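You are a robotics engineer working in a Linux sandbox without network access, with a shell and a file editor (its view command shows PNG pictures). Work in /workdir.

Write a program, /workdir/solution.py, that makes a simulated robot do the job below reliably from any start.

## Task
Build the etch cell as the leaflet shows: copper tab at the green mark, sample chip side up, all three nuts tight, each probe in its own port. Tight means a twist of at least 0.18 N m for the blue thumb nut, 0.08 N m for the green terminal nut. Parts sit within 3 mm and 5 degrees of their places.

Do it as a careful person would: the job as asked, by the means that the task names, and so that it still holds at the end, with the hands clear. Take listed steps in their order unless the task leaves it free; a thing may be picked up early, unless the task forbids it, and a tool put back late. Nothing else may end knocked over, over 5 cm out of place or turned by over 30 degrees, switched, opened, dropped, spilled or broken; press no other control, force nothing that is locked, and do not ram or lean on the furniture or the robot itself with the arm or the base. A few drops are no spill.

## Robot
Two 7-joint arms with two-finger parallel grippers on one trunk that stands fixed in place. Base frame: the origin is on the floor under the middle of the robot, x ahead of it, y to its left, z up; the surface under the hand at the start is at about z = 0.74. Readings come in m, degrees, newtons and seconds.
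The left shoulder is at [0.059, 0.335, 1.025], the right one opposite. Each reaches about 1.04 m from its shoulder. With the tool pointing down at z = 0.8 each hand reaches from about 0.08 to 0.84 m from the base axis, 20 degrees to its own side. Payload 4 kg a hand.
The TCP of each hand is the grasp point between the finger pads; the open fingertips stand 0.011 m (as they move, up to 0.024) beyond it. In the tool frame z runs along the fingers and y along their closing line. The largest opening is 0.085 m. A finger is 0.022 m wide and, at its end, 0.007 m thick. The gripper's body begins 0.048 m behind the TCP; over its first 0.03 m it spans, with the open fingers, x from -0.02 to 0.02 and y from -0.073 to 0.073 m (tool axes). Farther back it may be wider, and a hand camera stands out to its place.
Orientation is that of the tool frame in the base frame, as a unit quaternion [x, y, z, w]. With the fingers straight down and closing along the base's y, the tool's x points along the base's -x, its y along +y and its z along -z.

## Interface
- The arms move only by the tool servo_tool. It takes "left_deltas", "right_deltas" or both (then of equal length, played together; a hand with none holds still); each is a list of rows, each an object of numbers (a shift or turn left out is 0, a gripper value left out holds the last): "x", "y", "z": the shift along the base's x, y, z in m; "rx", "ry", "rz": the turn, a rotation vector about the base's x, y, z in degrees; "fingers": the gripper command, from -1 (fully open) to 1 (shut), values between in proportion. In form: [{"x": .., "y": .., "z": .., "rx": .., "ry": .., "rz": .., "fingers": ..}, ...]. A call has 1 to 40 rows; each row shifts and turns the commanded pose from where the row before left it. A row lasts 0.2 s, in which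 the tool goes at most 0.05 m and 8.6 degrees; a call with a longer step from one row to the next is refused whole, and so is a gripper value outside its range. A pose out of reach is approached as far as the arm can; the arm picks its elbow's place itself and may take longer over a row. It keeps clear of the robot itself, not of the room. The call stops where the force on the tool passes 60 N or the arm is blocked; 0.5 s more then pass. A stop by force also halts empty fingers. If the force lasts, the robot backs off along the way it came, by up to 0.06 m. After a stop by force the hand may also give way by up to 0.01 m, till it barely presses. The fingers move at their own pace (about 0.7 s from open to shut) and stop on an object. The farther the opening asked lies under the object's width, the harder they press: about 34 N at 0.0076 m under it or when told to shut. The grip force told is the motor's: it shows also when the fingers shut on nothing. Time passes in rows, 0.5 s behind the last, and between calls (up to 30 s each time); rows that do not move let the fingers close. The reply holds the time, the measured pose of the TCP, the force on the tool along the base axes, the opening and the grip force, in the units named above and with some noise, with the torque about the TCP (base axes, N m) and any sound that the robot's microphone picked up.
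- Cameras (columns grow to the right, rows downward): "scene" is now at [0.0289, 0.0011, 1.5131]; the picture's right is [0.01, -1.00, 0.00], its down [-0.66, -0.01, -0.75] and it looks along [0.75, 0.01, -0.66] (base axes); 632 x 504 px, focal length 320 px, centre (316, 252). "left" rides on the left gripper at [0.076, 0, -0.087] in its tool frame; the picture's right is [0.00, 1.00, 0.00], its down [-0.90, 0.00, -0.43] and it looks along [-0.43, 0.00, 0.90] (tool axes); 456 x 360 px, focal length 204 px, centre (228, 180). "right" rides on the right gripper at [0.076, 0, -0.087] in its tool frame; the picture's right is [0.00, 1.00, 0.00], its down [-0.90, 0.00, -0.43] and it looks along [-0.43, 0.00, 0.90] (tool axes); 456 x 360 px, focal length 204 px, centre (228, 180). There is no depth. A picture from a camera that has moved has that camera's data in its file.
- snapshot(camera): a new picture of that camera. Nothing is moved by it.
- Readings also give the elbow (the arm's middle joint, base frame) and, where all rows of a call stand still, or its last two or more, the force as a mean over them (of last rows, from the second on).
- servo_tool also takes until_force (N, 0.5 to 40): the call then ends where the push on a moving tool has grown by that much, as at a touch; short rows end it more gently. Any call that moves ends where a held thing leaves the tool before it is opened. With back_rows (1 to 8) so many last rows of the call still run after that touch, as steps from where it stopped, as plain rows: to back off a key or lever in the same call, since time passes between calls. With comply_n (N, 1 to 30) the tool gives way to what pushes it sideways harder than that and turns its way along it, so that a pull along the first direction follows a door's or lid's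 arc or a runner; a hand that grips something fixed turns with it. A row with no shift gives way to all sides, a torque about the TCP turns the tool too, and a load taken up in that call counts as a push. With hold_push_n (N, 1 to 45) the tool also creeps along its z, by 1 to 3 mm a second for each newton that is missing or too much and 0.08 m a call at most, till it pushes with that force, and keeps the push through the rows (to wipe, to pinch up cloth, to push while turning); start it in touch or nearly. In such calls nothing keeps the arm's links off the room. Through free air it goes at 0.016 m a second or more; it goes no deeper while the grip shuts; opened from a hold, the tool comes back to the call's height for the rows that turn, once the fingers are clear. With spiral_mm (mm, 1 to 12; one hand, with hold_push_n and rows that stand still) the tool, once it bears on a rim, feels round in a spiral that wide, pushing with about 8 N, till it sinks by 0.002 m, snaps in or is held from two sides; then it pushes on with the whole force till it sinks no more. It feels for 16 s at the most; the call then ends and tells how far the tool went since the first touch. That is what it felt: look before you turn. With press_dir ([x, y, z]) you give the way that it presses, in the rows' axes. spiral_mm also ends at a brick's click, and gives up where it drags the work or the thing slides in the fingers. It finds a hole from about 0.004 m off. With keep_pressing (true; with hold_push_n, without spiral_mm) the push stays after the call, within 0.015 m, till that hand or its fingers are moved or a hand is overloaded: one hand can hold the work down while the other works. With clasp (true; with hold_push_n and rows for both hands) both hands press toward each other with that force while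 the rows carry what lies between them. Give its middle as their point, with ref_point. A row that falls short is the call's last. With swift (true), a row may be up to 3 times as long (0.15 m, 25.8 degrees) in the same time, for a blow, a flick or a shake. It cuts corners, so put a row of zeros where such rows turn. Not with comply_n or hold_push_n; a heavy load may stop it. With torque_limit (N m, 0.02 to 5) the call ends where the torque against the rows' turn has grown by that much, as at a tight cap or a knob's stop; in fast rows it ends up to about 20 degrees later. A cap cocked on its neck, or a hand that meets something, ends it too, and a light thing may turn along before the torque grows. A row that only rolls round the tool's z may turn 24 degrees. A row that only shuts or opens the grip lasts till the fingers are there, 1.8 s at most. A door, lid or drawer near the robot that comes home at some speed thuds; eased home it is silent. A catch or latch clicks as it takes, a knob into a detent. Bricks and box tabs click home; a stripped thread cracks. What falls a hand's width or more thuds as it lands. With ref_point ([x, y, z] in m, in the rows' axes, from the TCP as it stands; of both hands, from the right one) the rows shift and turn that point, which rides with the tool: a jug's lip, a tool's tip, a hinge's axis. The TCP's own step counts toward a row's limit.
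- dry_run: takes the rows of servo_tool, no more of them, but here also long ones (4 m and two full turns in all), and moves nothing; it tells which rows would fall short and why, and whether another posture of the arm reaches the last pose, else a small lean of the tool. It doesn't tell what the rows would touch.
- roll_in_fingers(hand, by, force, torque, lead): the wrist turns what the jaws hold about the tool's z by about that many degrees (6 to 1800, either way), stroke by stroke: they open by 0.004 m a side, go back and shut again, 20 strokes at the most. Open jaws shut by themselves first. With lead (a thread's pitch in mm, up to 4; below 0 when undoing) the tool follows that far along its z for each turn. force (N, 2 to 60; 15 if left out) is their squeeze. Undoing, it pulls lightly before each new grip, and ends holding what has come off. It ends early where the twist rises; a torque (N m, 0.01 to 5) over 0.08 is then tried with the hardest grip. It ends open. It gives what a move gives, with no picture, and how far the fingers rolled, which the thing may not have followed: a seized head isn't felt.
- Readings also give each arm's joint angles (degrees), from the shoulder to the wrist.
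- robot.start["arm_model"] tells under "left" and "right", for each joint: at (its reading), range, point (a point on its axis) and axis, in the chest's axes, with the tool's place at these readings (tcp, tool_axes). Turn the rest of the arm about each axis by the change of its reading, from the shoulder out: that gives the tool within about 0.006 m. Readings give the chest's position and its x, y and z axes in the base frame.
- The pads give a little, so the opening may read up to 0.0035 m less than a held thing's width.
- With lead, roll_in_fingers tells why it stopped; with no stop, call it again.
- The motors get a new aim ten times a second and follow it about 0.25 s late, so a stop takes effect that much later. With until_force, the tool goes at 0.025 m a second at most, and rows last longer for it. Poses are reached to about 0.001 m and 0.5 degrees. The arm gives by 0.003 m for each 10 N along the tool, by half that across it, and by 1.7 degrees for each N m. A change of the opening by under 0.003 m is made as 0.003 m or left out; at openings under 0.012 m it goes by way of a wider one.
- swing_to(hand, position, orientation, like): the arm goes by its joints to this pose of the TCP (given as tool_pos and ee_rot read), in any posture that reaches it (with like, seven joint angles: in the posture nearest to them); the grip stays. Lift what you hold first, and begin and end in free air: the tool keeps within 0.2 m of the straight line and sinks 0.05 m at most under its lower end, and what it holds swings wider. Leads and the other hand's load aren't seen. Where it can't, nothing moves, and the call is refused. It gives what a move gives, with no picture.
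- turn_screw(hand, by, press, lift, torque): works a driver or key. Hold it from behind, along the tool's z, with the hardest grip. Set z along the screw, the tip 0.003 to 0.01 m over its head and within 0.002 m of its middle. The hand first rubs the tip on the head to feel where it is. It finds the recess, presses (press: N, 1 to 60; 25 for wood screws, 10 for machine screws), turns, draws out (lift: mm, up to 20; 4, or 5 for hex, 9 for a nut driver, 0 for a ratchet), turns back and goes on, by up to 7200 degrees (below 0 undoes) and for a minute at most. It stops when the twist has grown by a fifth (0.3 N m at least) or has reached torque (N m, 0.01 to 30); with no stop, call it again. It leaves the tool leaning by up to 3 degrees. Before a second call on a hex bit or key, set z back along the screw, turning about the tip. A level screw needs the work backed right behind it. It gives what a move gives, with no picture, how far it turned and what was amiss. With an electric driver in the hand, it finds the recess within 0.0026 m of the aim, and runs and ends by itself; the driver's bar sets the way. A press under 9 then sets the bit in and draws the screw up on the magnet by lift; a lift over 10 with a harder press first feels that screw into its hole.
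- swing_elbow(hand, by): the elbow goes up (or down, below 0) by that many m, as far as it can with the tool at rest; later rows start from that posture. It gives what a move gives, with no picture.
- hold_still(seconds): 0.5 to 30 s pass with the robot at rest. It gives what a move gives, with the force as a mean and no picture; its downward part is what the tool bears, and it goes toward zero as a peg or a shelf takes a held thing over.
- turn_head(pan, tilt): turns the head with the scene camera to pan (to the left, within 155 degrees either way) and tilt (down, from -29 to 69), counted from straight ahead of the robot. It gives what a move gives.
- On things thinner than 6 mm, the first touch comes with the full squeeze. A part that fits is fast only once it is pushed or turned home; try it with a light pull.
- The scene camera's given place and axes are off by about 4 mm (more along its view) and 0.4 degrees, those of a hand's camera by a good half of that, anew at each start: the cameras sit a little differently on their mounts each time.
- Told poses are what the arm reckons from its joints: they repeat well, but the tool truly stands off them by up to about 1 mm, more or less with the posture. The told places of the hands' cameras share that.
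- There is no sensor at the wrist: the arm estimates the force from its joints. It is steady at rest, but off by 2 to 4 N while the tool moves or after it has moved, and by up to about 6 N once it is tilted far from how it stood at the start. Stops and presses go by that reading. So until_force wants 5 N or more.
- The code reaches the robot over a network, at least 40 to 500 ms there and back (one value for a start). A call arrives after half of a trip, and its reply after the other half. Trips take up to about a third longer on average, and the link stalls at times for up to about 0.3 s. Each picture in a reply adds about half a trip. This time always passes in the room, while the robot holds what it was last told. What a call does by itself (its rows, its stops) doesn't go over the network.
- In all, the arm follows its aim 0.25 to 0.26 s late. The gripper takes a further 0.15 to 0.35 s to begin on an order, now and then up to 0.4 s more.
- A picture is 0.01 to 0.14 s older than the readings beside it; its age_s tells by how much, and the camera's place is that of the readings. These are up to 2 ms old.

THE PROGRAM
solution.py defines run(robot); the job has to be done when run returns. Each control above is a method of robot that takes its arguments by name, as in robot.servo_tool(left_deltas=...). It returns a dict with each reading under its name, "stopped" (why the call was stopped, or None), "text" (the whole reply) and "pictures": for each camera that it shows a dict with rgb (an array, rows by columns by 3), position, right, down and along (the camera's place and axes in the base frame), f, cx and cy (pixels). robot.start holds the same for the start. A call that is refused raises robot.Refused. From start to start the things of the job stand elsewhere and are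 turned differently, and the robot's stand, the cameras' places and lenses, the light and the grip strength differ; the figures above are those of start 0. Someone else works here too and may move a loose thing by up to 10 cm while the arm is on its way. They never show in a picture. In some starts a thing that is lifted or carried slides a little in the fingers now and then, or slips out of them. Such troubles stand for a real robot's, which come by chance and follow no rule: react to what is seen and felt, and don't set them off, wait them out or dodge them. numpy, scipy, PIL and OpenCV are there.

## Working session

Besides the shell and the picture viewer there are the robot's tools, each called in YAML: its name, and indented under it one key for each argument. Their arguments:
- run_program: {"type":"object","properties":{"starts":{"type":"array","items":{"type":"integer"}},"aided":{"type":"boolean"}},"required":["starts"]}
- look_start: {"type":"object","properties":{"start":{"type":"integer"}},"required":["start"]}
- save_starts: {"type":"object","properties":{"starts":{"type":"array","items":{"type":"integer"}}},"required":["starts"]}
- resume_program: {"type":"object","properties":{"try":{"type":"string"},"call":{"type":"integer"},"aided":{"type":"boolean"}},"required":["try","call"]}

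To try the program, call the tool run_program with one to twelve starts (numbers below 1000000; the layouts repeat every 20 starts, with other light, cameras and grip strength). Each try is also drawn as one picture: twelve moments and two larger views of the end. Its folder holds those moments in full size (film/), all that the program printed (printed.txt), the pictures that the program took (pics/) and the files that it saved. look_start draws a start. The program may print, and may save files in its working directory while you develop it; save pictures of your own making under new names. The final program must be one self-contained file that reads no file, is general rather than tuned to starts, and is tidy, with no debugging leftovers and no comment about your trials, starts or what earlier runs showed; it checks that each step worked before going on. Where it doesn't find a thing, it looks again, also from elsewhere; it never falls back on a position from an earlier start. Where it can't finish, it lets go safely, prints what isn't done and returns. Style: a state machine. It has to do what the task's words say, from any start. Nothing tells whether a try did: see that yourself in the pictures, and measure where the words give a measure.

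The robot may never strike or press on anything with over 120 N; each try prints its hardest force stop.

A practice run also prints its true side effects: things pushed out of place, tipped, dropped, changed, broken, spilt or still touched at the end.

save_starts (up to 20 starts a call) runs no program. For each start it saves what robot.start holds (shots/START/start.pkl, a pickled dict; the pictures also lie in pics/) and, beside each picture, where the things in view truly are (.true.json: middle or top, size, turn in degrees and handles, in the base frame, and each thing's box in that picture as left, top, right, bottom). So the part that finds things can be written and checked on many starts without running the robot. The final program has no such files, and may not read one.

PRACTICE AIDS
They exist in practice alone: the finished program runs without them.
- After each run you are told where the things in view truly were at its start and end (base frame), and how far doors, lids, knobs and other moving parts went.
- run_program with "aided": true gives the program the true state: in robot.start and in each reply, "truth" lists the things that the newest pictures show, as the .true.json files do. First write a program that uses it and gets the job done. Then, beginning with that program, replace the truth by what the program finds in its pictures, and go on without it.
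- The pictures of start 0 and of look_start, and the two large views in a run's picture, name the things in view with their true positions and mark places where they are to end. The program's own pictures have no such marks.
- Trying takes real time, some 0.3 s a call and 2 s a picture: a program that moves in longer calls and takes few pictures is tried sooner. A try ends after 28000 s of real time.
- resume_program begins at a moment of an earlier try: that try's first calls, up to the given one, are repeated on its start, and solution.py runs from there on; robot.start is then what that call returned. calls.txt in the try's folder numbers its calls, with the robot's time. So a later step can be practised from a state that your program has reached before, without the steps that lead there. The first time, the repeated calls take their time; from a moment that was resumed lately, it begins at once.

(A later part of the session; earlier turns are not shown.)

```bash
cd /workdir && ls && ls src dev runs && wc -l src/*.py && cat src/a_model.py
```

```text
dev
pics
runs
shots
solution.py
src
start0
dev:
build.sh
cal.pkl
cell_all.py
cfg.json
cols.py
core.py
geo.py
geo2.py
grip.py
leaf.py
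lg.sh
lib.py
meas.py
mont.py
pads.py
show.py
t1.py
t2.py
t3.py
t4.py
t5.py
t6.py
t7.py
tail.py

runs:
002_start6
003_start0
004_start2
004_start7
005_start6
006_start0
007_start2

src:
a_model.py
b_vision.py
c_arm.py
d_plan.py
e_world.py
f_job.py
  360 src/a_model.py
  478 src/b_vision.py
  154 src/c_arm.py
  165 src/d_plan.py
  143 src/e_world.py
  350 src/f_job.py
 1650 total
"""Builds the etch cell that the leaflet shows, with two arms and their hand cameras.

Lengths are in millimetres and angles in degrees; poses are 4 x 4 matrices in the base frame.
A part's own frame lies in the middle of its underside, with x along its length and z up.
"""
from dataclasses import dataclass, field
from enum import Enum, auto
from functools import lru_cache
from itertools import chain, islice, product

import cv2
import numpy as np
from numpy.linalg import inv, norm
from scipy.spatial.transform import Rotation


# ---------------------------------------------------------------------------------------------
# Poses
# ---------------------------------------------------------------------------------------------

UP = np.array([0.0, 0.0, 1.0])


def frame(shift=(0, 0, 0), turn=(0, 0, 0)):
    """The pose with this origin and rotation vector."""
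    pose = np.eye(4)
    pose[:3, :3] = cv2.Rodrigues(np.radians(np.asarray(turn, float)))[0]
    pose[:3, 3] = shift
    return pose


def level(position, yaw=0.0):
    return frame(position, (0, 0, yaw))


def shifted(pose, by):
    return frame(by) @ pose


def raised(pose, by):
    return shifted(pose, by * UP)


def at_height(pose, z):
    return raised(pose, z - pose[2, 3])


def turned(pose, turn, about):
    """The pose turned by a rotation vector of the base frame about a point."""
    return frame(about, turn) @ shifted(pose, -np.asarray(about, float))


def carry(pose, points):
    return np.asarray(points, float) @ pose[:3, :3].T + pose[:3, 3]


def turn_between(start, end):
    return Rotation.from_matrix(end[:3, :3] @ start[:3, :3].T).as_rotvec(degrees=True)


def turn_onto(start, end):
    """The smallest rotation vector that takes one direction into another."""
    axis = np.cross(start, end)
    if norm(axis) < 1e-9:
        return np.array([0.0 if np.dot(start, end) > 0 else 180.0, 0.0, 0.0])
    return axis / norm(axis) * np.degrees(np.arctan2(norm(axis), np.dot(start, end)))


def bearing(vector):
    return np.degrees(np.arctan2(vector[1], vector[0]))


def heading(angle):
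    return np.array([np.cos(np.radians(angle)), np.sin(np.radians(angle)), 0.0])


def yaw_of(pose):
    return bearing(pose[:3, 0])


def tilt_of(pose):
    return np.degrees(np.arccos(np.clip(pose[2, 2], -1, 1)))


def apart(first, second):
    """The distance of two poses in the table's plane."""
    return norm(first[:2, 3] - second[:2, 3])


def circle(radius, z, count=24):
    angles = np.linspace(0, 2 * np.pi, count, endpoint=False)
    return np.c_[radius * np.cos(angles), radius * np.sin(angles), np.full(count, z)]


# ---------------------------------------------------------------------------------------------
# The kit
# ---------------------------------------------------------------------------------------------

@dataclass(frozen=True)
class Colour:
    """A range of hue (degrees), saturation and value, with soft borders."""
    hue: tuple = (0, 360)
    saturation: tuple = (-1, 2)
    value: tuple = (-1, 2)

    def match(self, hsv):
        def within(x, limits, soft):
            return np.clip(0.5 + np.minimum(x - limits[0], limits[1] - x) / soft, 0, 1)

        match = within(hsv[..., 1], self.saturation, 0.06) * within(hsv[..., 2], self.value, 0.08)
        half = (self.hue[1] - self.hue[0]) / 2
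        if half < 180:
            off = (hsv[..., 0] - self.hue[0] - half + 180) % 360 - 180
            match = match * within(off, (-half, half), 6)
        return match


@dataclass(frozen=True)
class Box:
    length: float
    width: float
    bottom: float
    top: float
    x: float = 0.0
    y: float = 0.0

    def corners(self):
        return np.array([(self.x + i * self.length / 2, self.y + j * self.width / 2, z)
                         for z in (self.bottom, self.top) for i, j in ((-1, -1), (1, -1), (1, 1), (-1, 1))])

    def outline(self):
        return Outline([tuple(c[:2]) for c in self.corners()[[0, 1, 2, 3, 0]]], self.top, self.top - self.bottom)


@dataclass(frozen=True, eq=False)
class Outline:
    """The edge of a top face, with the face to its left and a wall of some depth under it."""
    path: list
    z: float
    depth: float


@dataclass(frozen=True, eq=False)
class Slab:
    """A part made of boxes, known by the edges of its top faces. The fingers take it by boxes[0]."""
    name: str
    colour: Colour
    boxes: tuple
    outlines: tuple
    holes: tuple = ()           # x, radius, z and depth of each
    turns: tuple = (0, 180)     # the yaws at which it looks the same

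    @property
    def width(self):
        return self.boxes[0].width

    @property
    def height(self):
        return max(box.top for box in self.boxes)

    @lru_cache(maxsize=None)
    def hull(self):
        return np.vstack([box.corners() for box in self.boxes])


@dataclass(frozen=True, eq=False)
class Round:
    """A turned part: a stack of drums. The fingers take it where it is widest."""
    name: str
    colour: Colour
    drums: tuple                # the diameter, bottom and top of each, from below
    bore: float = 0.0           # the diameter of what shows in the middle of its faces

    @property
    def width(self):
        return max(drum[0] for drum in self.drums)

    @property
    def height(self):
        return self.drums[-1][2]

    @property
    def low(self):
        return min(bottom for diameter, bottom, _ in self.drums if diameter == self.width)

    @property
    def high(self):
        return max(top for diameter, _, top in self.drums if diameter == self.width)

    @property
    def middle(self):
        return (self.low + self.high) / 2

    @property
    def boxes(self):
        return tuple(Box(diameter, diameter, bottom, top) for diameter, bottom, top in self.drums)

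    @lru_cache(maxsize=None)
    def hull(self):
        return np.vstack([circle(diameter / 2, z) for diameter, *ends in self.drums for z in ends])


TABLE_Z = 740.0
STUD_X, STUD_TOP = 86.0, 78.0               # in the base's frame
TERMINAL_Y, TERMINAL_TOP = -58.0, 19.0      # in the copper plate's frame
TRAY_FLOOR, RAIL_TOP = 8.0, 16.0


def plate(name, colour, width, thickness, window):
    box = Box(196, width, 0, thickness)
    holes = tuple((x, r, thickness, thickness) for x, r in ((-STUD_X, 4.7), (STUD_X, 4.7), (0, window)))
    return Slab(name, colour, (box,), (box.outline(),), holes)


def tray(name, fittings):
    rims = [Box(4, 300, 0, 11, x=s * 118) for s in (-1, 1)] + [Box(240, 4, 0, 11, y=s * 148) for s in (-1, 1)]
    return Slab(name, Colour((155, 192), (0.15, 0.7), (0.2, 2)), (Box(240, 300, 0, TRAY_FLOOR), *rims, *fittings),
                (Box(240, 300, 0, 11).outline(),))


def probe(name, colour):
    return Round(name, colour, ((5, 0, 44), (14, 44, 68), (3.5, 68, 75)))


BASE = Slab("base", Colour((185, 240), (0.08, 0.45), (0.15, 0.68)),
            (Box(230, 150, 0, 20), Box(8, 8, 20, STUD_TOP, x=-STUD_X), Box(8, 8, 20, STUD_TOP, x=STUD_X)),
            (Box(230, 150, 0, 20).outline(),))
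COPPER = Slab("copper plate", Colour((5, 40), (0.36, 2), (0.2, 2)),
              (Box(196, 36, 0, 5), Box(24, 48, 0, 5, y=-42), Box(6, 6, 5, TERMINAL_TOP, y=TERMINAL_Y)),
              (Outline([(-98, -18), (-12, -18), (-12, -66), (12, -66), (12, -18), (98, -18), (98, 18), (-98, 18),
                        (-98, -18)], 5, 5),),
              ((-STUD_X, 4.7, 5, 5), (STUD_X, 4.7, 5, 5)), turns=(0,))
BEIGE = plate("beige sample plate", Colour((30, 62), (0.16, 0.5), (0.4, 2)), 48, 10, 15.7)
SEAL = plate("black seal plate", Colour(saturation=(-1, 0.33), value=(-1, 0.40)), 44, 5, 10)
BODY = Slab("white cell body", Colour(saturation=(-1, 0.15), value=(0.55, 2)),
            (Box(100, 52, 12, 55), Box(196, 52, 0, 12)),
            (Box(100, 52, 12, 55).outline(),
             Outline([(-44.5, -20), (-44.5, 20), (44.5, 20), (44.5, -20), (-44.5, -20)], 55, 43),
             Outline([(50, -26), (98, -26), (98, 26), (50, 26)], 12, 12),
             Outline([(-50, 26), (-98, 26), (-98, -26), (-50, -26)], 12, 12)),
            ((-STUD_X, 4.6, 12, 12), (STUD_X, 4.6, 12, 12)))
PORTS_X = (-34.5, -11.5, 11.5, 34.5)
LID = Slab("grey lid", Colour((170, 290), (-1, 0.24), (0.4, 0.95)),
           (Box(100, 52, 6, 16), Box(87, 39, 0, 6)), (Box(100, 52, 6, 16).outline(),),
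           tuple((x, 3.4, 16, 16) for x in PORTS_X))
RACK = Box(170, 26, TRAY_FLOOR, 54, y=122)
RACK_X = (-66, -22, 22, 66)
PLATE_TRAY = tray("plate tray", [Box(8, 230, TRAY_FLOOR, RAIL_TOP, x=s * 54, y=25) for s in (-1, 1)])
CELL_TRAY = tray("cell tray", [RACK])
# The leaflet leans back behind the trays; this is the space that the hands leave to it, in the cell tray's frame.
LEAFLET = Slab("leaflet", Colour(), tuple(Box(440, 200, 0, z + 15, x=-288, y=286 + 0.56 * z) for z in range(0, 270, 15)), ())

GREEN = Colour((100, 153), (0.3, 2), (0.12, 2))
BLUE = Colour((207, 236), (0.36, 2), (0.2, 2))
CHIP = Round("purple chip sample", Colour((240, 300), (0.16, 2), (0.12, 2)), ((30, 0, 8), (30, 8, 10)), 12)
RING = Round("orange ring", Colour((5, 35), (0.36, 2), (0.25, 2)), ((22, 0, 5),), 9.5)
THUMB_NUT = Round("blue thumb nut", BLUE, ((17, 0, 5), (26.5, 5, 16)), 8)
TERMINAL_NUT = Round("green terminal nut", GREEN, ((14, 0, 5), (21.5, 5, 16)), 6)
NUTS = (THUMB_NUT, TERMINAL_NUT)
RED_PROBE = probe("red probe", Colour((340, 372), (0.4, 2), (0.2, 2)))
BLUE_PROBE = probe("blue probe", BLUE)
BLACK_PROBE = probe("black probe", Colour(saturation=(-1, 0.35), value=(-1, 0.42)))
YELLOW_PROBE = probe("yellow probe", Colour((40, 66), (0.48, 2), (0.3, 2)))
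PROBES = (RED_PROBE, BLUE_PROBE, BLACK_PROBE, YELLOW_PROBE)     # from left to right, seen from the green mark


@dataclass(eq=False)
class Thing:
    kind: object
    pose: np.ndarray = None     # None while its place isn't known
    seated: bool = False


@dataclass(frozen=True, eq=False)
class Step:
    """One line of the leaflet: a kind of part and its seat in the frame of the part that guides it."""
    kind: object
    host: Slab
    seat: tuple
    entry: float                # how high over its seat the part first meets its guide
    twist: float = 0.0          # N m, for nuts
    drop: float = 0.0           # how high over its seat the fingers have to let go
    lowest_tips: float = 1.1    # how far they have to stay over its underside


STEPS = (
    Step(COPPER, BASE, (0, 0, 20), STUD_TOP - 20),
    Step(BEIGE, BASE, (0, 0, 25), STUD_TOP - 25),
    Step(CHIP, BEIGE, (0, 0, 0), 10, drop=5.5, lowest_tips=5.7),
    Step(SEAL, BASE, (0, 0, 35), STUD_TOP - 35),
    Step(BODY, BASE, (0, 0, 40), STUD_TOP - 40),
    Step(RING, BASE, (-STUD_X, 0, 52), STUD_TOP - 52),
    Step(RING, BASE, (STUD_X, 0, 52), STUD_TOP - 52),
    Step(THUMB_NUT, BASE, (-STUD_X, 0, 57), STUD_TOP - 57, twist=0.18),
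    Step(THUMB_NUT, BASE, (STUD_X, 0, 57), STUD_TOP - 57, twist=0.18),
    Step(TERMINAL_NUT, COPPER, (0, TERMINAL_Y, 5), TERMINAL_TOP - 5, twist=0.08),
    Step(LID, BODY, (0, 0, 49), 6, lowest_tips=7.5),
    *(Step(kind, LID, (x, 0, -28), 44) for kind, x in zip(PROBES, PORTS_X)),
)


# ---------------------------------------------------------------------------------------------
# The hand
# ---------------------------------------------------------------------------------------------

WIDEST = 85.0
PAD_HALF = 11.0
DOWN = frame(turn=(0, 180, 0))
CAMERA_IN_TOOL = frame((76, 0, -87), (0, -25.5, 0)) @ level((0, 0, 0), 90)


def tool_pose(position, yaw, tilt=0.0):
    """Fingers down, turned about the vertical, then tilted about the closing line (camera side up)."""
    return level(position, yaw) @ DOWN @ frame(turn=(0, tilt, 0))


def fingertip(opening):
    """How far the fingertips stand beyond the TCP; their links swing on an arc."""
    return np.sqrt(57.5 ** 2 - (opening / 2 - 5.5) ** 2) - 33.6


def finger_solids(opening):
    """Convex pieces of the fingers and their links, as (half width, profile in y and z)."""
    y, z = opening / 2, fingertip(opening)
    return [(PAD_HALF, [(y, z), (y + 7, z), (y + 8, z - 38), (y, z - 38)]),
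            (8.0, [(y + 7, z - 4), (y + 12, z - 14), (y + 15, z - 40), (y + 7, z - 40)]),
            (19.5, [(y + 1, z - 42), (y + 9, z - 38), (y + 16, z - 46), (24, -85), (5, -78)]),
            (14.0, [(y + 12, z - 42), (y + 32, z - 48), (72, -85), (30, -100), (y + 12, z - 55)])]


def gripper_hulls(opening):
    """The corner points of each convex piece of the gripper that its camera can see."""
    hulls = [np.array([(x, side * y, z) for x in (-half, half) for y, z in profile])
             for half, profile in finger_solids(opening) for side in (-1, 1)]
    return hulls + [np.array(list(product((-20, 18), (-30, 30), (-52, -80))), float)]


@lru_cache(maxsize=None)
def hand_points(opening):
    """Points on the outside of the fingers, the palm, the camera and the wrist, and a margin for each."""
    pieces = []
    for spacing, (half, profile) in zip((3.5, 8, 6, 8), finger_solids(opening)):
        xs = np.linspace(-half, half, int(2 * half / spacing) + 2)
        edge = np.vstack([np.linspace(start, end, int(norm(np.subtract(end, start)) / (1.6 * spacing)) + 2)[:-1]
                          for start, end in zip(profile, profile[1:] + profile[:1])])
        pieces.append([(x, side * y, z) for y, z in edge for x in xs for side in (-1, 1)])
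    pieces += [list(product(np.linspace(-20, 20, 7), np.linspace(-30, 30, 9), (-48,))),
               list(product(np.linspace(45, 85, 5), np.linspace(-45, 45, 7), (-150,))),
               carry(CAMERA_IN_TOOL, list(product((-17, 0, 17), (-17, 0, 17), (-30, -15, 0)))),
               *(circle(radius, z, 20) for radius, z in ((36, -75), (40, -100), (47, -140), (47, -200), (50, -300)))]
    margins = [0, 0, 1, 1, 2] + [8] * (len(pieces) - 5)
    return np.vstack(pieces), np.repeat(margins, [len(piece) for piece in pieces]).astype(float)


@lru_cache(maxsize=None)
def tip_points(opening):
    """Points on the ends of the fingers, with no margin."""
    ys = np.outer((-1, 1), opening / 2 + np.array((2, 7))).ravel()
    points = np.array(list(product(np.linspace(-PAD_HALF, PAD_HALF, 7), ys, (fingertip(opening),))))
    return points, np.zeros(len(points))
```

```bash
cd /workdir && cat src/b_vision.py
```

```text
# ---------------------------------------------------------------------------------------------
# Pictures
# ---------------------------------------------------------------------------------------------

def to_hsv(rgb):
    return cv2.cvtColor(np.float32(rgb).reshape(-1, 1, 3) / 255, cv2.COLOR_RGB2HSV).reshape(rgb.shape)


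def sample(image, pixels):
    """The image at an array of pixel positions with two leading axes; zero outside of it."""
    return cv2.remap(image, np.float32(pixels), None, cv2.INTER_LINEAR)


class View:
    """A hand camera's picture. It shares `mount`, the error of the camera's told place, with its hand."""

    def __init__(self, picture, tcp, mount, opening):
        self.rgb = cv2.GaussianBlur(np.float32(picture["rgb"]), (0, 0), 0.6)
        self.focal = picture["f"]
        self.centre = np.array([picture["cx"], picture["cy"]]) - 0.5
        axes = np.array([picture["right"], picture["down"], picture["along"]]).T
        self.tool = frame(tcp, Rotation.from_matrix(axes @ CAMERA_IN_TOOL[:3, :3].T).as_rotvec(degrees=True))
        self.told = self.tool @ CAMERA_IN_TOOL
        self.mount = mount
        self.masks = {}
        self.free = np.zeros(self.rgb.shape[:2], np.float32)
        self.free[2:-2, 2:-2] = 1
        for hull in gripper_hulls(opening):
            corners = cv2.convexHull(np.int32(np.round(self.project(carry(self.tool, hull)))))
            cv2.fillConvexPoly(self.free, corners, 0)
        self.free = cv2.erode(self.free, np.ones((3, 3), np.uint8))

    def camera(self, mount=None):
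        mount = self.mount if mount is None else mount
        return self.told @ frame(mount[:3], mount[3:])

    @property
    def eye(self):
        return self.camera()[:3, 3]

    def project(self, points, mount=None):
        local = carry(inv(self.camera(mount)), points)
        return local[..., :2] / np.maximum(local[..., 2:], 1.0) * self.focal + self.centre

    def on_plane(self, pixel, z):
        ray = self.camera()[:3, :3] @ np.append((pixel - self.centre) / self.focal, 1)
        return self.eye + ray * (z - self.eye[2]) / min(ray[2], -1e-6)

    def scale(self, point):
        """Pixels per millimetre at a point."""
        return self.focal / max(carry(inv(self.camera()), point)[2], 1.0)

    def shows(self, pixels):
        return sample(self.free, pixels[None])[0] > 0.99

    def colours(self, points):
        """The HSV colours at those of the points that are in view."""
        pixels = self.project(points)
        seen = self.shows(pixels)
        return to_hsv(sample(self.rgb, pixels[None])[0])[seen]

    def mask(self, colour):
        if colour not in self.masks:
            self.masks[colour] = np.uint8((colour.match(to_hsv(self.rgb)) > 0.5) & (self.free > 0))
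        return self.masks[colour]

    def trace(self, pixels, normals, span, colour=None):
        """Finds an edge along each outward normal: its offset, and whether there is a clear one."""
        steps = np.arange(-span - 2.5, span + 1.01, 0.5)
        along = normals[:, ::-1] * (1, -1)
        lines = pixels[:, None] + steps[:, None] * normals[:, None]
        profile = sum(sample(self.rgb, lines + k * along[:, None]) for k in (-1, 0, 1)) / 3
        slope = norm(profile[:, 4:] - profile[:, 2:-2], axis=2)
        offsets = steps[3:-1]
        before, peak, after = slope[:, :-2], slope[:, 1:-1], slope[:, 2:]
        merit = np.sqrt(peak) * (peak >= before) * (peak > after) * np.exp(-0.5 * (offsets[1:-1] / span) ** 2)
        if colour is not None:
            inside = colour.match(to_hsv(profile[:, :-6]))
            merit *= 0.35 + 0.65 * inside
        rows, best = np.arange(len(pixels)), merit.argmax(axis=1)
        before, peak, after = before[rows, best], peak[rows, best], after[rows, best]
        offset = offsets[1:-1][best] + 0.25 * np.clip((after - before) / np.maximum(2 * peak - before - after, 1e-3), -1, 1)
        return offset, (merit[rows, best] > 0) & (peak > 5)


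def solve(residuals, start, centre, sigma, rounds=3, trust=1.0):
    """Robust least squares on residuals in units of their noise, with a normal prior on the unknowns.

    trust, under 1, allows for residuals that are not independent of each other.
    """
    x = np.array(start, float)
    free = np.flatnonzero(sigma)
    for _ in range(rounds):
        r = residuals(x)
        jacobian = np.array([(residuals(x + 0.01 * np.eye(len(x))[i]) - r) / 0.01 for i in free]).T
        weighted = trust * jacobian.T / (1 + (r / 1.5) ** 2)
        prior = np.asarray(sigma, float)[free] ** -2
        x[free] -= np.linalg.solve(weighted @ jacobian + np.diag(prior), weighted @ r + prior * (x - centre)[free])
    return x


@dataclass
class Fit:
    pose: np.ndarray
    quality: float


# ---------------------------------------------------------------------------------------------
# Finding slabs by their edges
# ---------------------------------------------------------------------------------------------

@lru_cache(maxsize=None)
def edge_samples(kind):
    """Points on the slab's edges, their outward normals and the depth of the wall under each."""
    points, normals, depths = [], [], []
    for outline in kind.outlines:
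        for start, end in zip(np.array(outline.path[:-1], float), np.array(outline.path[1:], float)):
            length = norm(end - start)
            way = (end - start) / length
            for s in np.linspace(2.5, length - 2.5, int(length / (3 if length < 60 else 5))):
                points.append((*(start + s * way), outline.z))
                normals.append((way[1], -way[0], 0))
                depths.append(outline.depth)
    for x, radius, z, depth in kind.holes:
        ring = circle(1, 0, 12)
        points += list(ring * radius + (x, 0, z))
        normals += list(-ring)
        depths += [depth] * len(ring)
    return np.array(points), np.array(normals), np.array(depths, float)


def hidden(eye, points, thing, margin):
    """Whether the thing's boxes, grown by a margin, stand between the eye and each point."""
    to_local = inv(thing.pose)
    start = carry(to_local, points)
    way = carry(to_local, eye) - start
    way[np.abs(way) < 1e-6] = 1e-6
    result = np.zeros(len(points), bool)
    for box in thing.kind.boxes:
        corners = box.corners()
        times = (np.array([corners[0] - margin, corners[6] + margin])[:, None] - start) / way
        result |= np.maximum(times.min(axis=0).max(axis=1), 0) < np.minimum(times.max(axis=0).min(axis=1), 1)
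    return result


def image_normals(view, points, outward, along):
    pixels = view.project(points)
    tangent = view.project(points + 0.5 * along) - pixels
    normals = tangent[:, ::-1] * (1, -1) / np.maximum(norm(tangent, axis=1, keepdims=True), 1e-9)
    sign = np.sign(np.sum(normals * (view.project(points + 0.5 * outward) - pixels), axis=1))
    return pixels, normals * sign[:, None]


@dataclass
class Edges:
    """Model points, and the picture's edges that were matched to them."""
    view: View
    points: np.ndarray
    pixels: np.ndarray
    normals: np.ndarray
    noise: np.ndarray
    sought: int

    def misses(self, pose, mount=None):
        return np.sum((self.view.project(carry(pose, self.points), mount) - self.pixels) * self.normals, axis=1)


def slab_edges(kind, pose, view, span, others=()):
    local, normals, depths = edge_samples(kind)
    points, outward = carry(pose, local), normals @ pose[:3, :3].T
    pixels, across = image_normals(view, points, outward, np.cross(pose[:3, 2], outward))
    seen = view.shows(pixels) & view.shows(pixels + 2 * across) & view.shows(pixels - 2 * across)
    seen &= ~hidden(view.eye, points, Thing(kind, pose), -0.3)
    for other in others:
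        seen &= ~hidden(view.eye, points, other, 2.0)
    offset, clear = view.trace(pixels, across, span, kind.colour)
    # A wall that shows beside an edge brings a second edge, so such points count less.
    wall = np.sum((view.project(points - depths[:, None] * pose[:3, 2]) - pixels) * across, axis=1)
    noise = 0.12 * span + 0.3 * np.clip(wall, 0, 2.5)
    use = seen & clear
    return Edges(view, local[use], (pixels + offset[:, None] * across)[use], across[use], noise[use], int(seen.sum()))


def face_points(kind):
    """Points on the slab's top faces, a little inside their edges."""
    points, normals, _ = edge_samples(kind)
    return points - 3 * normals


def face_match(kind, pose, views, others=()):
    """The share of the slab's top that has its colour."""
    colours = []
    for view in views:
        points = carry(pose, face_points(kind))
        seen = ~hidden(view.eye, points, Thing(kind, pose), -0.3)
        for other in others:
            seen &= ~hidden(view.eye, points, other, 1.0)
        if seen.any():
            colours.append(view.colours(points[seen]))
    colours = np.vstack(colours) if colours else np.zeros((0, 3))
    if len(colours) < 10:
        return 0.0
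    return float(surface_match(kind, colours).mean())


def surface_match(kind, hsv):
    match = kind.colour.match(hsv)
    if kind is COPPER:      # glare bleaches the bare metal
        match = np.maximum(match, 0.6 * Colour(value=(0.93, 2)).match(hsv))
    return match


def fit_slab(kind, guess, views, sigma, spans=(7, 5, 3, 2, 2), others=()):
    """Fits the pose to the edges. sigma tells how well the guess is known, in the slab's own axes."""
    x = np.zeros(6)
    for span in spans:
        found = [slab_edges(kind, guess @ frame(x[:3], x[3:]), view, span, others) for view in views]
        if sum(len(edges.points) for edges in found) < 20:
            return Fit(guess, 0.0)
        x = solve(lambda v: np.concatenate([e.misses(guess @ frame(v[:3], v[3:])) / e.noise for e in found]),
                  x, np.zeros(6), sigma)
    pose = guess @ frame(x[:3], x[3:])
    close = sum(np.sum(np.abs(edges.misses(pose)) < 0.7 + edges.noise) for edges in found)
    share = close / sum(edges.sought for edges in found)
    return Fit(pose, share * min(1.0, face_match(kind, pose, views, others) / 0.5))


WORKSPACE = ((270, -700), (870, 700))


def top_view(kind, views, z, xs, ys):
    """The views blended on a level plane: where they show it, the slab's colour there and the edges' tensor."""
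    grid = np.dstack([*np.meshgrid(xs, ys), np.full((len(ys), len(xs)), z)])
    total, weights = 0.0, 0.0
    for view in views:
        pixels = view.project(grid)
        top = sample(view.rgb, pixels)
        weight = cv2.erode(np.float32(sample(view.free, pixels) > 0.99), np.ones((3, 3), np.uint8))
        weight *= np.float32((view.eye[2] - z) / norm(grid - view.eye, axis=2)) ** 10
        along_x, along_y = (cv2.Sobel(top, cv2.CV_32F, *order, scale=0.2) for order in ((1, 0), (0, 1)))
        tensor = [np.sum(a * b, axis=2) for a, b in ((along_x, along_x), (along_x, along_y), (along_y, along_y))]
        total = total + weight * np.float32([surface_match(kind, to_hsv(top)), *tensor])
        weights = weights + weight
    return np.float32(weights > 0), *(total / np.maximum(weights, 1e-12))


def slab_candidates(kind, views, z, count=4):
    """Rough poses of a slab whose underside is near z, by matching its outline in a top view."""
    cell = 4.0
    outline = kind.outlines[0]
    xs, ys = (np.arange(low - 60, high + 60, cell) for low, high in zip(*WORKSPACE))
    valid, match, xx, xy, yy = top_view(kind, views, z + outline.z, xs, ys)
    local, normals, _ = edge_samples(kind)
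    on_outline = (local[:, 2] == outline.z) & (np.abs(normals).max(axis=1) == 1)
    local, normals = local[on_outline], normals[on_outline]
    inside = local - (3 if kind is BODY else 8) * normals
    half = int(np.abs(local[:, :2]).max() * 1.45 / cell) + 2

    def mean_over(image, points, yaw):
        kernel = np.zeros((2 * half + 1,) * 2, np.float32)
        cells = np.int32(np.round(carry(level((0, 0, 0), yaw), points)[:, :2] / cell)) + half
        np.add.at(kernel, (cells[:, 1], cells[:, 0]), 1 / len(points))
        seen, total = (cv2.filter2D(a, -1, kernel, borderType=cv2.BORDER_CONSTANT) for a in (valid, image * valid))
        return (total / np.maximum(seen, 0.6)).clip(0)

    best, best_yaw = np.zeros(valid.shape), np.zeros(valid.shape)
    for yaw in np.arange(0, 360 // len(kind.turns), 4):
        score = mean_over(match, inside, yaw)
        for axis, power in ((0, 0.4), (1, 0.8)):
            c, s, _ = heading(yaw + 90 * axis)
            across = (c * c * xx + 2 * c * s * xy + s * s * yy).clip(0)
            edge = np.float32(np.clip((np.sqrt(across) - np.sqrt((xx + yy - across).clip(0))) / 18, 0, 1))
            score = score * mean_over(edge, local[np.abs(normals[:, axis]) == 1], yaw) ** power
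        best_yaw[score > best] = yaw
        best = np.maximum(best, score)
    poses = []
    while len(poses) < count and best.max() > 0.15:
        row, column = np.unravel_index(best.argmax(), best.shape)
        poses.append(level((xs[column], ys[row], z), best_yaw[row, column]))
        cv2.circle(best, (int(column), int(row)), int(kind.width / 2 / cell), 0, -1)
    return poses


def in_workspace(point):
    return bool(np.all(point[:2] > WORKSPACE[0]) and np.all(point[:2] < WORKSPACE[1]))


# ---------------------------------------------------------------------------------------------
# Finding round parts by drawing them into the picture
# ---------------------------------------------------------------------------------------------

def patches(view, colour):
    """The middle and the area of each patch of a colour."""
    _, _, stats, middles = cv2.connectedComponentsWithStats(view.mask(colour))
    return [(middle, area) for middle, area in zip(middles[1:], stats[1:, cv2.CC_STAT_AREA]) if area >= 8]


def cover(pixels, corners, swell, blur):
    """How much of each pixel the convex hull of the corners covers, in a blurred picture."""
    hull = cv2.convexHull(np.float32(corners))[:, 0]
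    outward = (np.roll(hull, -1, axis=0) - hull)[:, ::-1] * np.float32((1, -1))
    outward /= np.maximum(norm(outward, axis=1, keepdims=True), 1e-6)
    distance = (outward @ pixels.T - np.sum(outward * hull, axis=1, keepdims=True)).max(axis=0)
    return 0.5 - 0.5 * np.tanh((distance - np.float32(swell)) / np.float32(blur))


class Window:
    """The pixels on and round a part, and the background that they would show without it."""

    def __init__(self, kind, pose, view, blur, others):
        self.view, self.blur = view, np.hypot(1.2 * blur, 1.1)
        eye = carry(inv(pose), view.eye)[2]
        self.shapes = []        # the walls and faces as convex shapes, the farthest first
        for diameter, bottom, top in sorted(kind.drums, key=lambda drum: -max(drum[1] - eye, eye - drum[2])):
            middle = carry(pose, [(0, 0, (bottom + top) / 2)])
            if top < kind.high and any(hidden(view.eye, middle, other, 0)[0] for other in others):
                continue
            face = top if 2 * eye > bottom + top else bottom
            self.shapes += [np.vstack([circle(diameter / 2, z) for z in (bottom, top)]), circle(diameter / 2, face)]
            bore = circle(kind.bore / 2, face)
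        if kind.bore:
            self.shapes.append(bore)

        part = np.zeros(view.free.shape, np.uint8)
        for shape in self.shapes:
            cv2.fillConvexPoly(part, cv2.convexHull(np.int32(np.round(view.project(carry(pose, shape))))), 1)
        left, top, width, height = cv2.boundingRect(part)
        left, top = max(left - 16, 0), max(top - 16, 0)
        area = np.s_[top:top + height + 32, left:left + width + 32]
        rgb, free, part = view.rgb[area], view.free[area], part[area]
        part = part | (grown(part, 6) & view.mask(kind.colour)[area])
        outside = free * (1 - grown(part, 2))
        background = sum(share * cv2.GaussianBlur(np.dstack([rgb * outside[..., None], outside]), (0, 0), reach)
                         for share, reach in ((1, 1), (1e-3, 6)))
        background = background[..., :3] / np.maximum(background[..., 3:], 1e-12)
        change = cv2.GaussianBlur((rgb - background) * (free * grown(part, 2))[..., None], (0, 0), blur)
        use = grown(part, int(1.5 + blur)) * free > 0
        if blur > 1.5:
            use[::2] = use[:, ::2] = False
        self.pixels = np.float32(np.argwhere(use)[:, ::-1] + (left, top))
        self.background = cv2.GaussianBlur(background, (0, 0), blur)[use]
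        self.colours = self.background + change[use]

    def misses(self, pose, swell):
        """The picture less the drawn part, whose shapes get the colours and shading that suit best."""
        slope = (self.pixels - self.pixels.mean(axis=0)).T / 20
        open_share, layers = 1.0, []
        for index, shape in reversed(list(enumerate(self.shapes))):
            share = open_share * cover(self.pixels, self.view.project(carry(pose, shape)), swell, self.blur)
            layers += [share] if index % 2 else [share, *(share * slope)]
            open_share = open_share - share
        layers = np.array(layers)
        own = self.colours - open_share[:, None] * self.background
        return own - layers.T @ np.linalg.solve(layers @ layers.T + 0.01 * np.eye(len(layers)), layers @ own)

    def explained(self, pose, swell):
        left, whole = (np.minimum(norm(change, axis=1), 60) ** 2
                       for change in (self.misses(pose, swell), self.colours - self.background))
        return 1 - left.sum() / (whole + 1).sum()


def grown(mask, by):
    return cv2.dilate(mask, cv2.getStructuringElement(cv2.MORPH_ELLIPSE, (2 * by + 1,) * 2))


def round_match(kind, pose, views):
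    """The share of the part's coloured drum that has its colour."""
    points = carry(pose, np.vstack([circle(0.36 * kind.width, z) for z in (kind.high - 1, kind.high)]))
    matches = np.concatenate([kind.colour.match(view.colours(points)) for view in views])
    return float(matches.mean()) if len(matches) >= 10 else 0.0


def fit_round(kind, guess, views, sigma, blurs=(2.5, 1.6, 0.7, 0.7), others=()):
    """Fits the pose to the pictures. sigma tells how well the guess is known, in the part's own axes."""
    centred = guess @ frame(kind.middle * UP)

    def pose_at(v):
        return centred @ frame(v[:3], v[3:6]) @ frame(-kind.middle * UP)

    x = np.zeros(7)     # the last unknown is how much the lens widens or narrows the shapes
    for blur in blurs:
        windows = [Window(kind, pose_at(x), view, blur, others) for view in views]
        windows = [window for window in windows if len(window.pixels) > 25]
        if not windows:
            return Fit(guess, 0.0)
        x = solve(lambda v: np.concatenate([w.misses(pose_at(v), v[6]).ravel() for w in windows]) / (20 * blur),
                  x, np.zeros(7), (*sigma, 0.2), trust=0.06 * blur ** 3)
    pose = pose_at(x)
    explained = np.mean([window.explained(pose, x[6]) for window in windows])
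    return Fit(pose, float(explained) * min(1.0, round_match(kind, pose, views) / 0.4))


def centred_at(kind, point, turn=(0, 0, 0)):
    return frame(point, turn) @ frame(-kind.middle * UP)


def fit_any_way_up(kind, point, views, others=()):
    """Fits a round part that may stand, lean, lie on its side or stand on its head."""
    loose = (8, 8, 8, 25, 25, 0)
    upright = fit_round(kind, centred_at(kind, point), views, (8, 8, 8, 0, 0, 0), others=others)
    point = carry(upright.pose, kind.middle * UP) if upright.quality > 0.5 else point
    turns = [(0, 0, 0), (180, 0, 0)] + [25 * heading(way) for way in range(0, 360, 90)]
    turns += [90 * heading(way) for way in range(0, 360, 30)]
    rough = [fit_round(kind, centred_at(kind, point, turn), views, loose, (2.5, 1.6), others) for turn in turns]
    fits = [fit_round(kind, fit.pose, views, loose, others=others) for fit in sorted(rough, key=lambda f: -f.quality)[:4]]
    best = max(fits, key=lambda f: f.quality)
    if tilt_of(best.pose) < 8 or upright.quality > best.quality - 0.012:
        return upright
    if kind is RING and tilt_of(best.pose) > 90:
        return Fit(best.pose @ frame(kind.height * UP, (180, 0, 0)), best.quality)
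    return best


def round_candidates(kind, views, z):
    """Points near height z where the views show a patch of the part's colour and size, the surest first."""
    sightings = []
    for view in views:
        for pixel, area in patches(view, kind.colour):
            point = view.on_plane(pixel, z)
            size = area / (kind.width * max(kind.width, kind.high - kind.low) * view.scale(point) ** 2)
            if in_workspace(point) and 0.2 < size < 2.2:
                sightings.append(point)
    points = []
    while sightings:
        group = max(([p for p in sightings if norm(p - seed) < 13] for seed in sightings), key=len)
        points.append(np.mean(group, axis=0))
        sightings = [p for p in sightings if norm(p - points[-1]) > 14]
    return points


def nearest_views(views, point, count=3):
    """Those of the views that show the point and its surroundings from nearest by."""
    showing = [view for view in views if view.shows(view.project(point + circle(12, 0, 8))).all()]
    return sorted(showing, key=lambda view: norm(view.eye - point))[:count]


# ---------------------------------------------------------------------------------------------
# Calibrating a hand camera
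# ---------------------------------------------------------------------------------------------

def pad_edges(view, span):
    """The outlines of the wide open finger pads, matched in the picture."""
    samples = []
    for side in (-1, 1):
        y, z = side * WIDEST / 2, 10.05
        samples += [((-10.2, y, z - back), (0, -side, 0), (0, 0, 1)) for back in np.linspace(5, 20, 5)]
        samples += [((x, y, z), (0, -side, 0), (1, 0, 0)) for x in np.linspace(-7, 7, 5)]
        samples += [((9.3, y + side * out, z), (1, 0, 0), (0, 1, 0)) for out in (2, 3, 4, 5)]
    local, outward, along = np.array(samples, float).transpose(1, 0, 2)
    axes = view.tool[:3, :3].T
    pixels, across = image_normals(view, carry(view.tool, local), outward @ axes, along @ axes)
    offset, clear = view.trace(pixels, across, span, Colour(value=(-1, 0.4)))
    found = pixels + offset[:, None] * across
    use = clear & (sample(view.rgb, (found + 3 * across)[None])[0].max(axis=1) > 100)
    return Edges(view, local[use], found[use], across[use], np.full(use.sum(), 0.15 * span), len(local))


def calibrate(views, base):
    """Finds the views' mount error from the finger pads and from the base seen from several sides."""
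    mount = views[0].mount
    x = np.zeros(6)
    for span in (9, 6, 4, 3, 2, 2):
        pads = [pad_edges(view, span) for view in views]
        pose = base @ level(x[:3], x[5])
        edges = [slab_edges(BASE, pose, view, span) for view in views]

        def residuals(v):
            moved = base @ level(v[:3], v[5])
            return np.concatenate([e.misses(moved, v[6:]) / e.noise for e in edges]
                                  + [e.misses(e.view.tool, v[6:]) / e.noise for e in pads])

        result = solve(residuals, np.append(x, mount), np.zeros(12), (20, 20, 3, 0, 0, 5, 3, 3, 3, 0.3, 0.3, 0.3), 4)
        x, mount[:] = result[:6], result[6:]
    pose = base @ level(x[:3], x[5])
    close = sum(np.sum(np.abs(e.misses(pose)) < 0.7 + e.noise) for e in edges)
    return Fit(pose, close / max(sum(e.sought for e in edges), 1))
```

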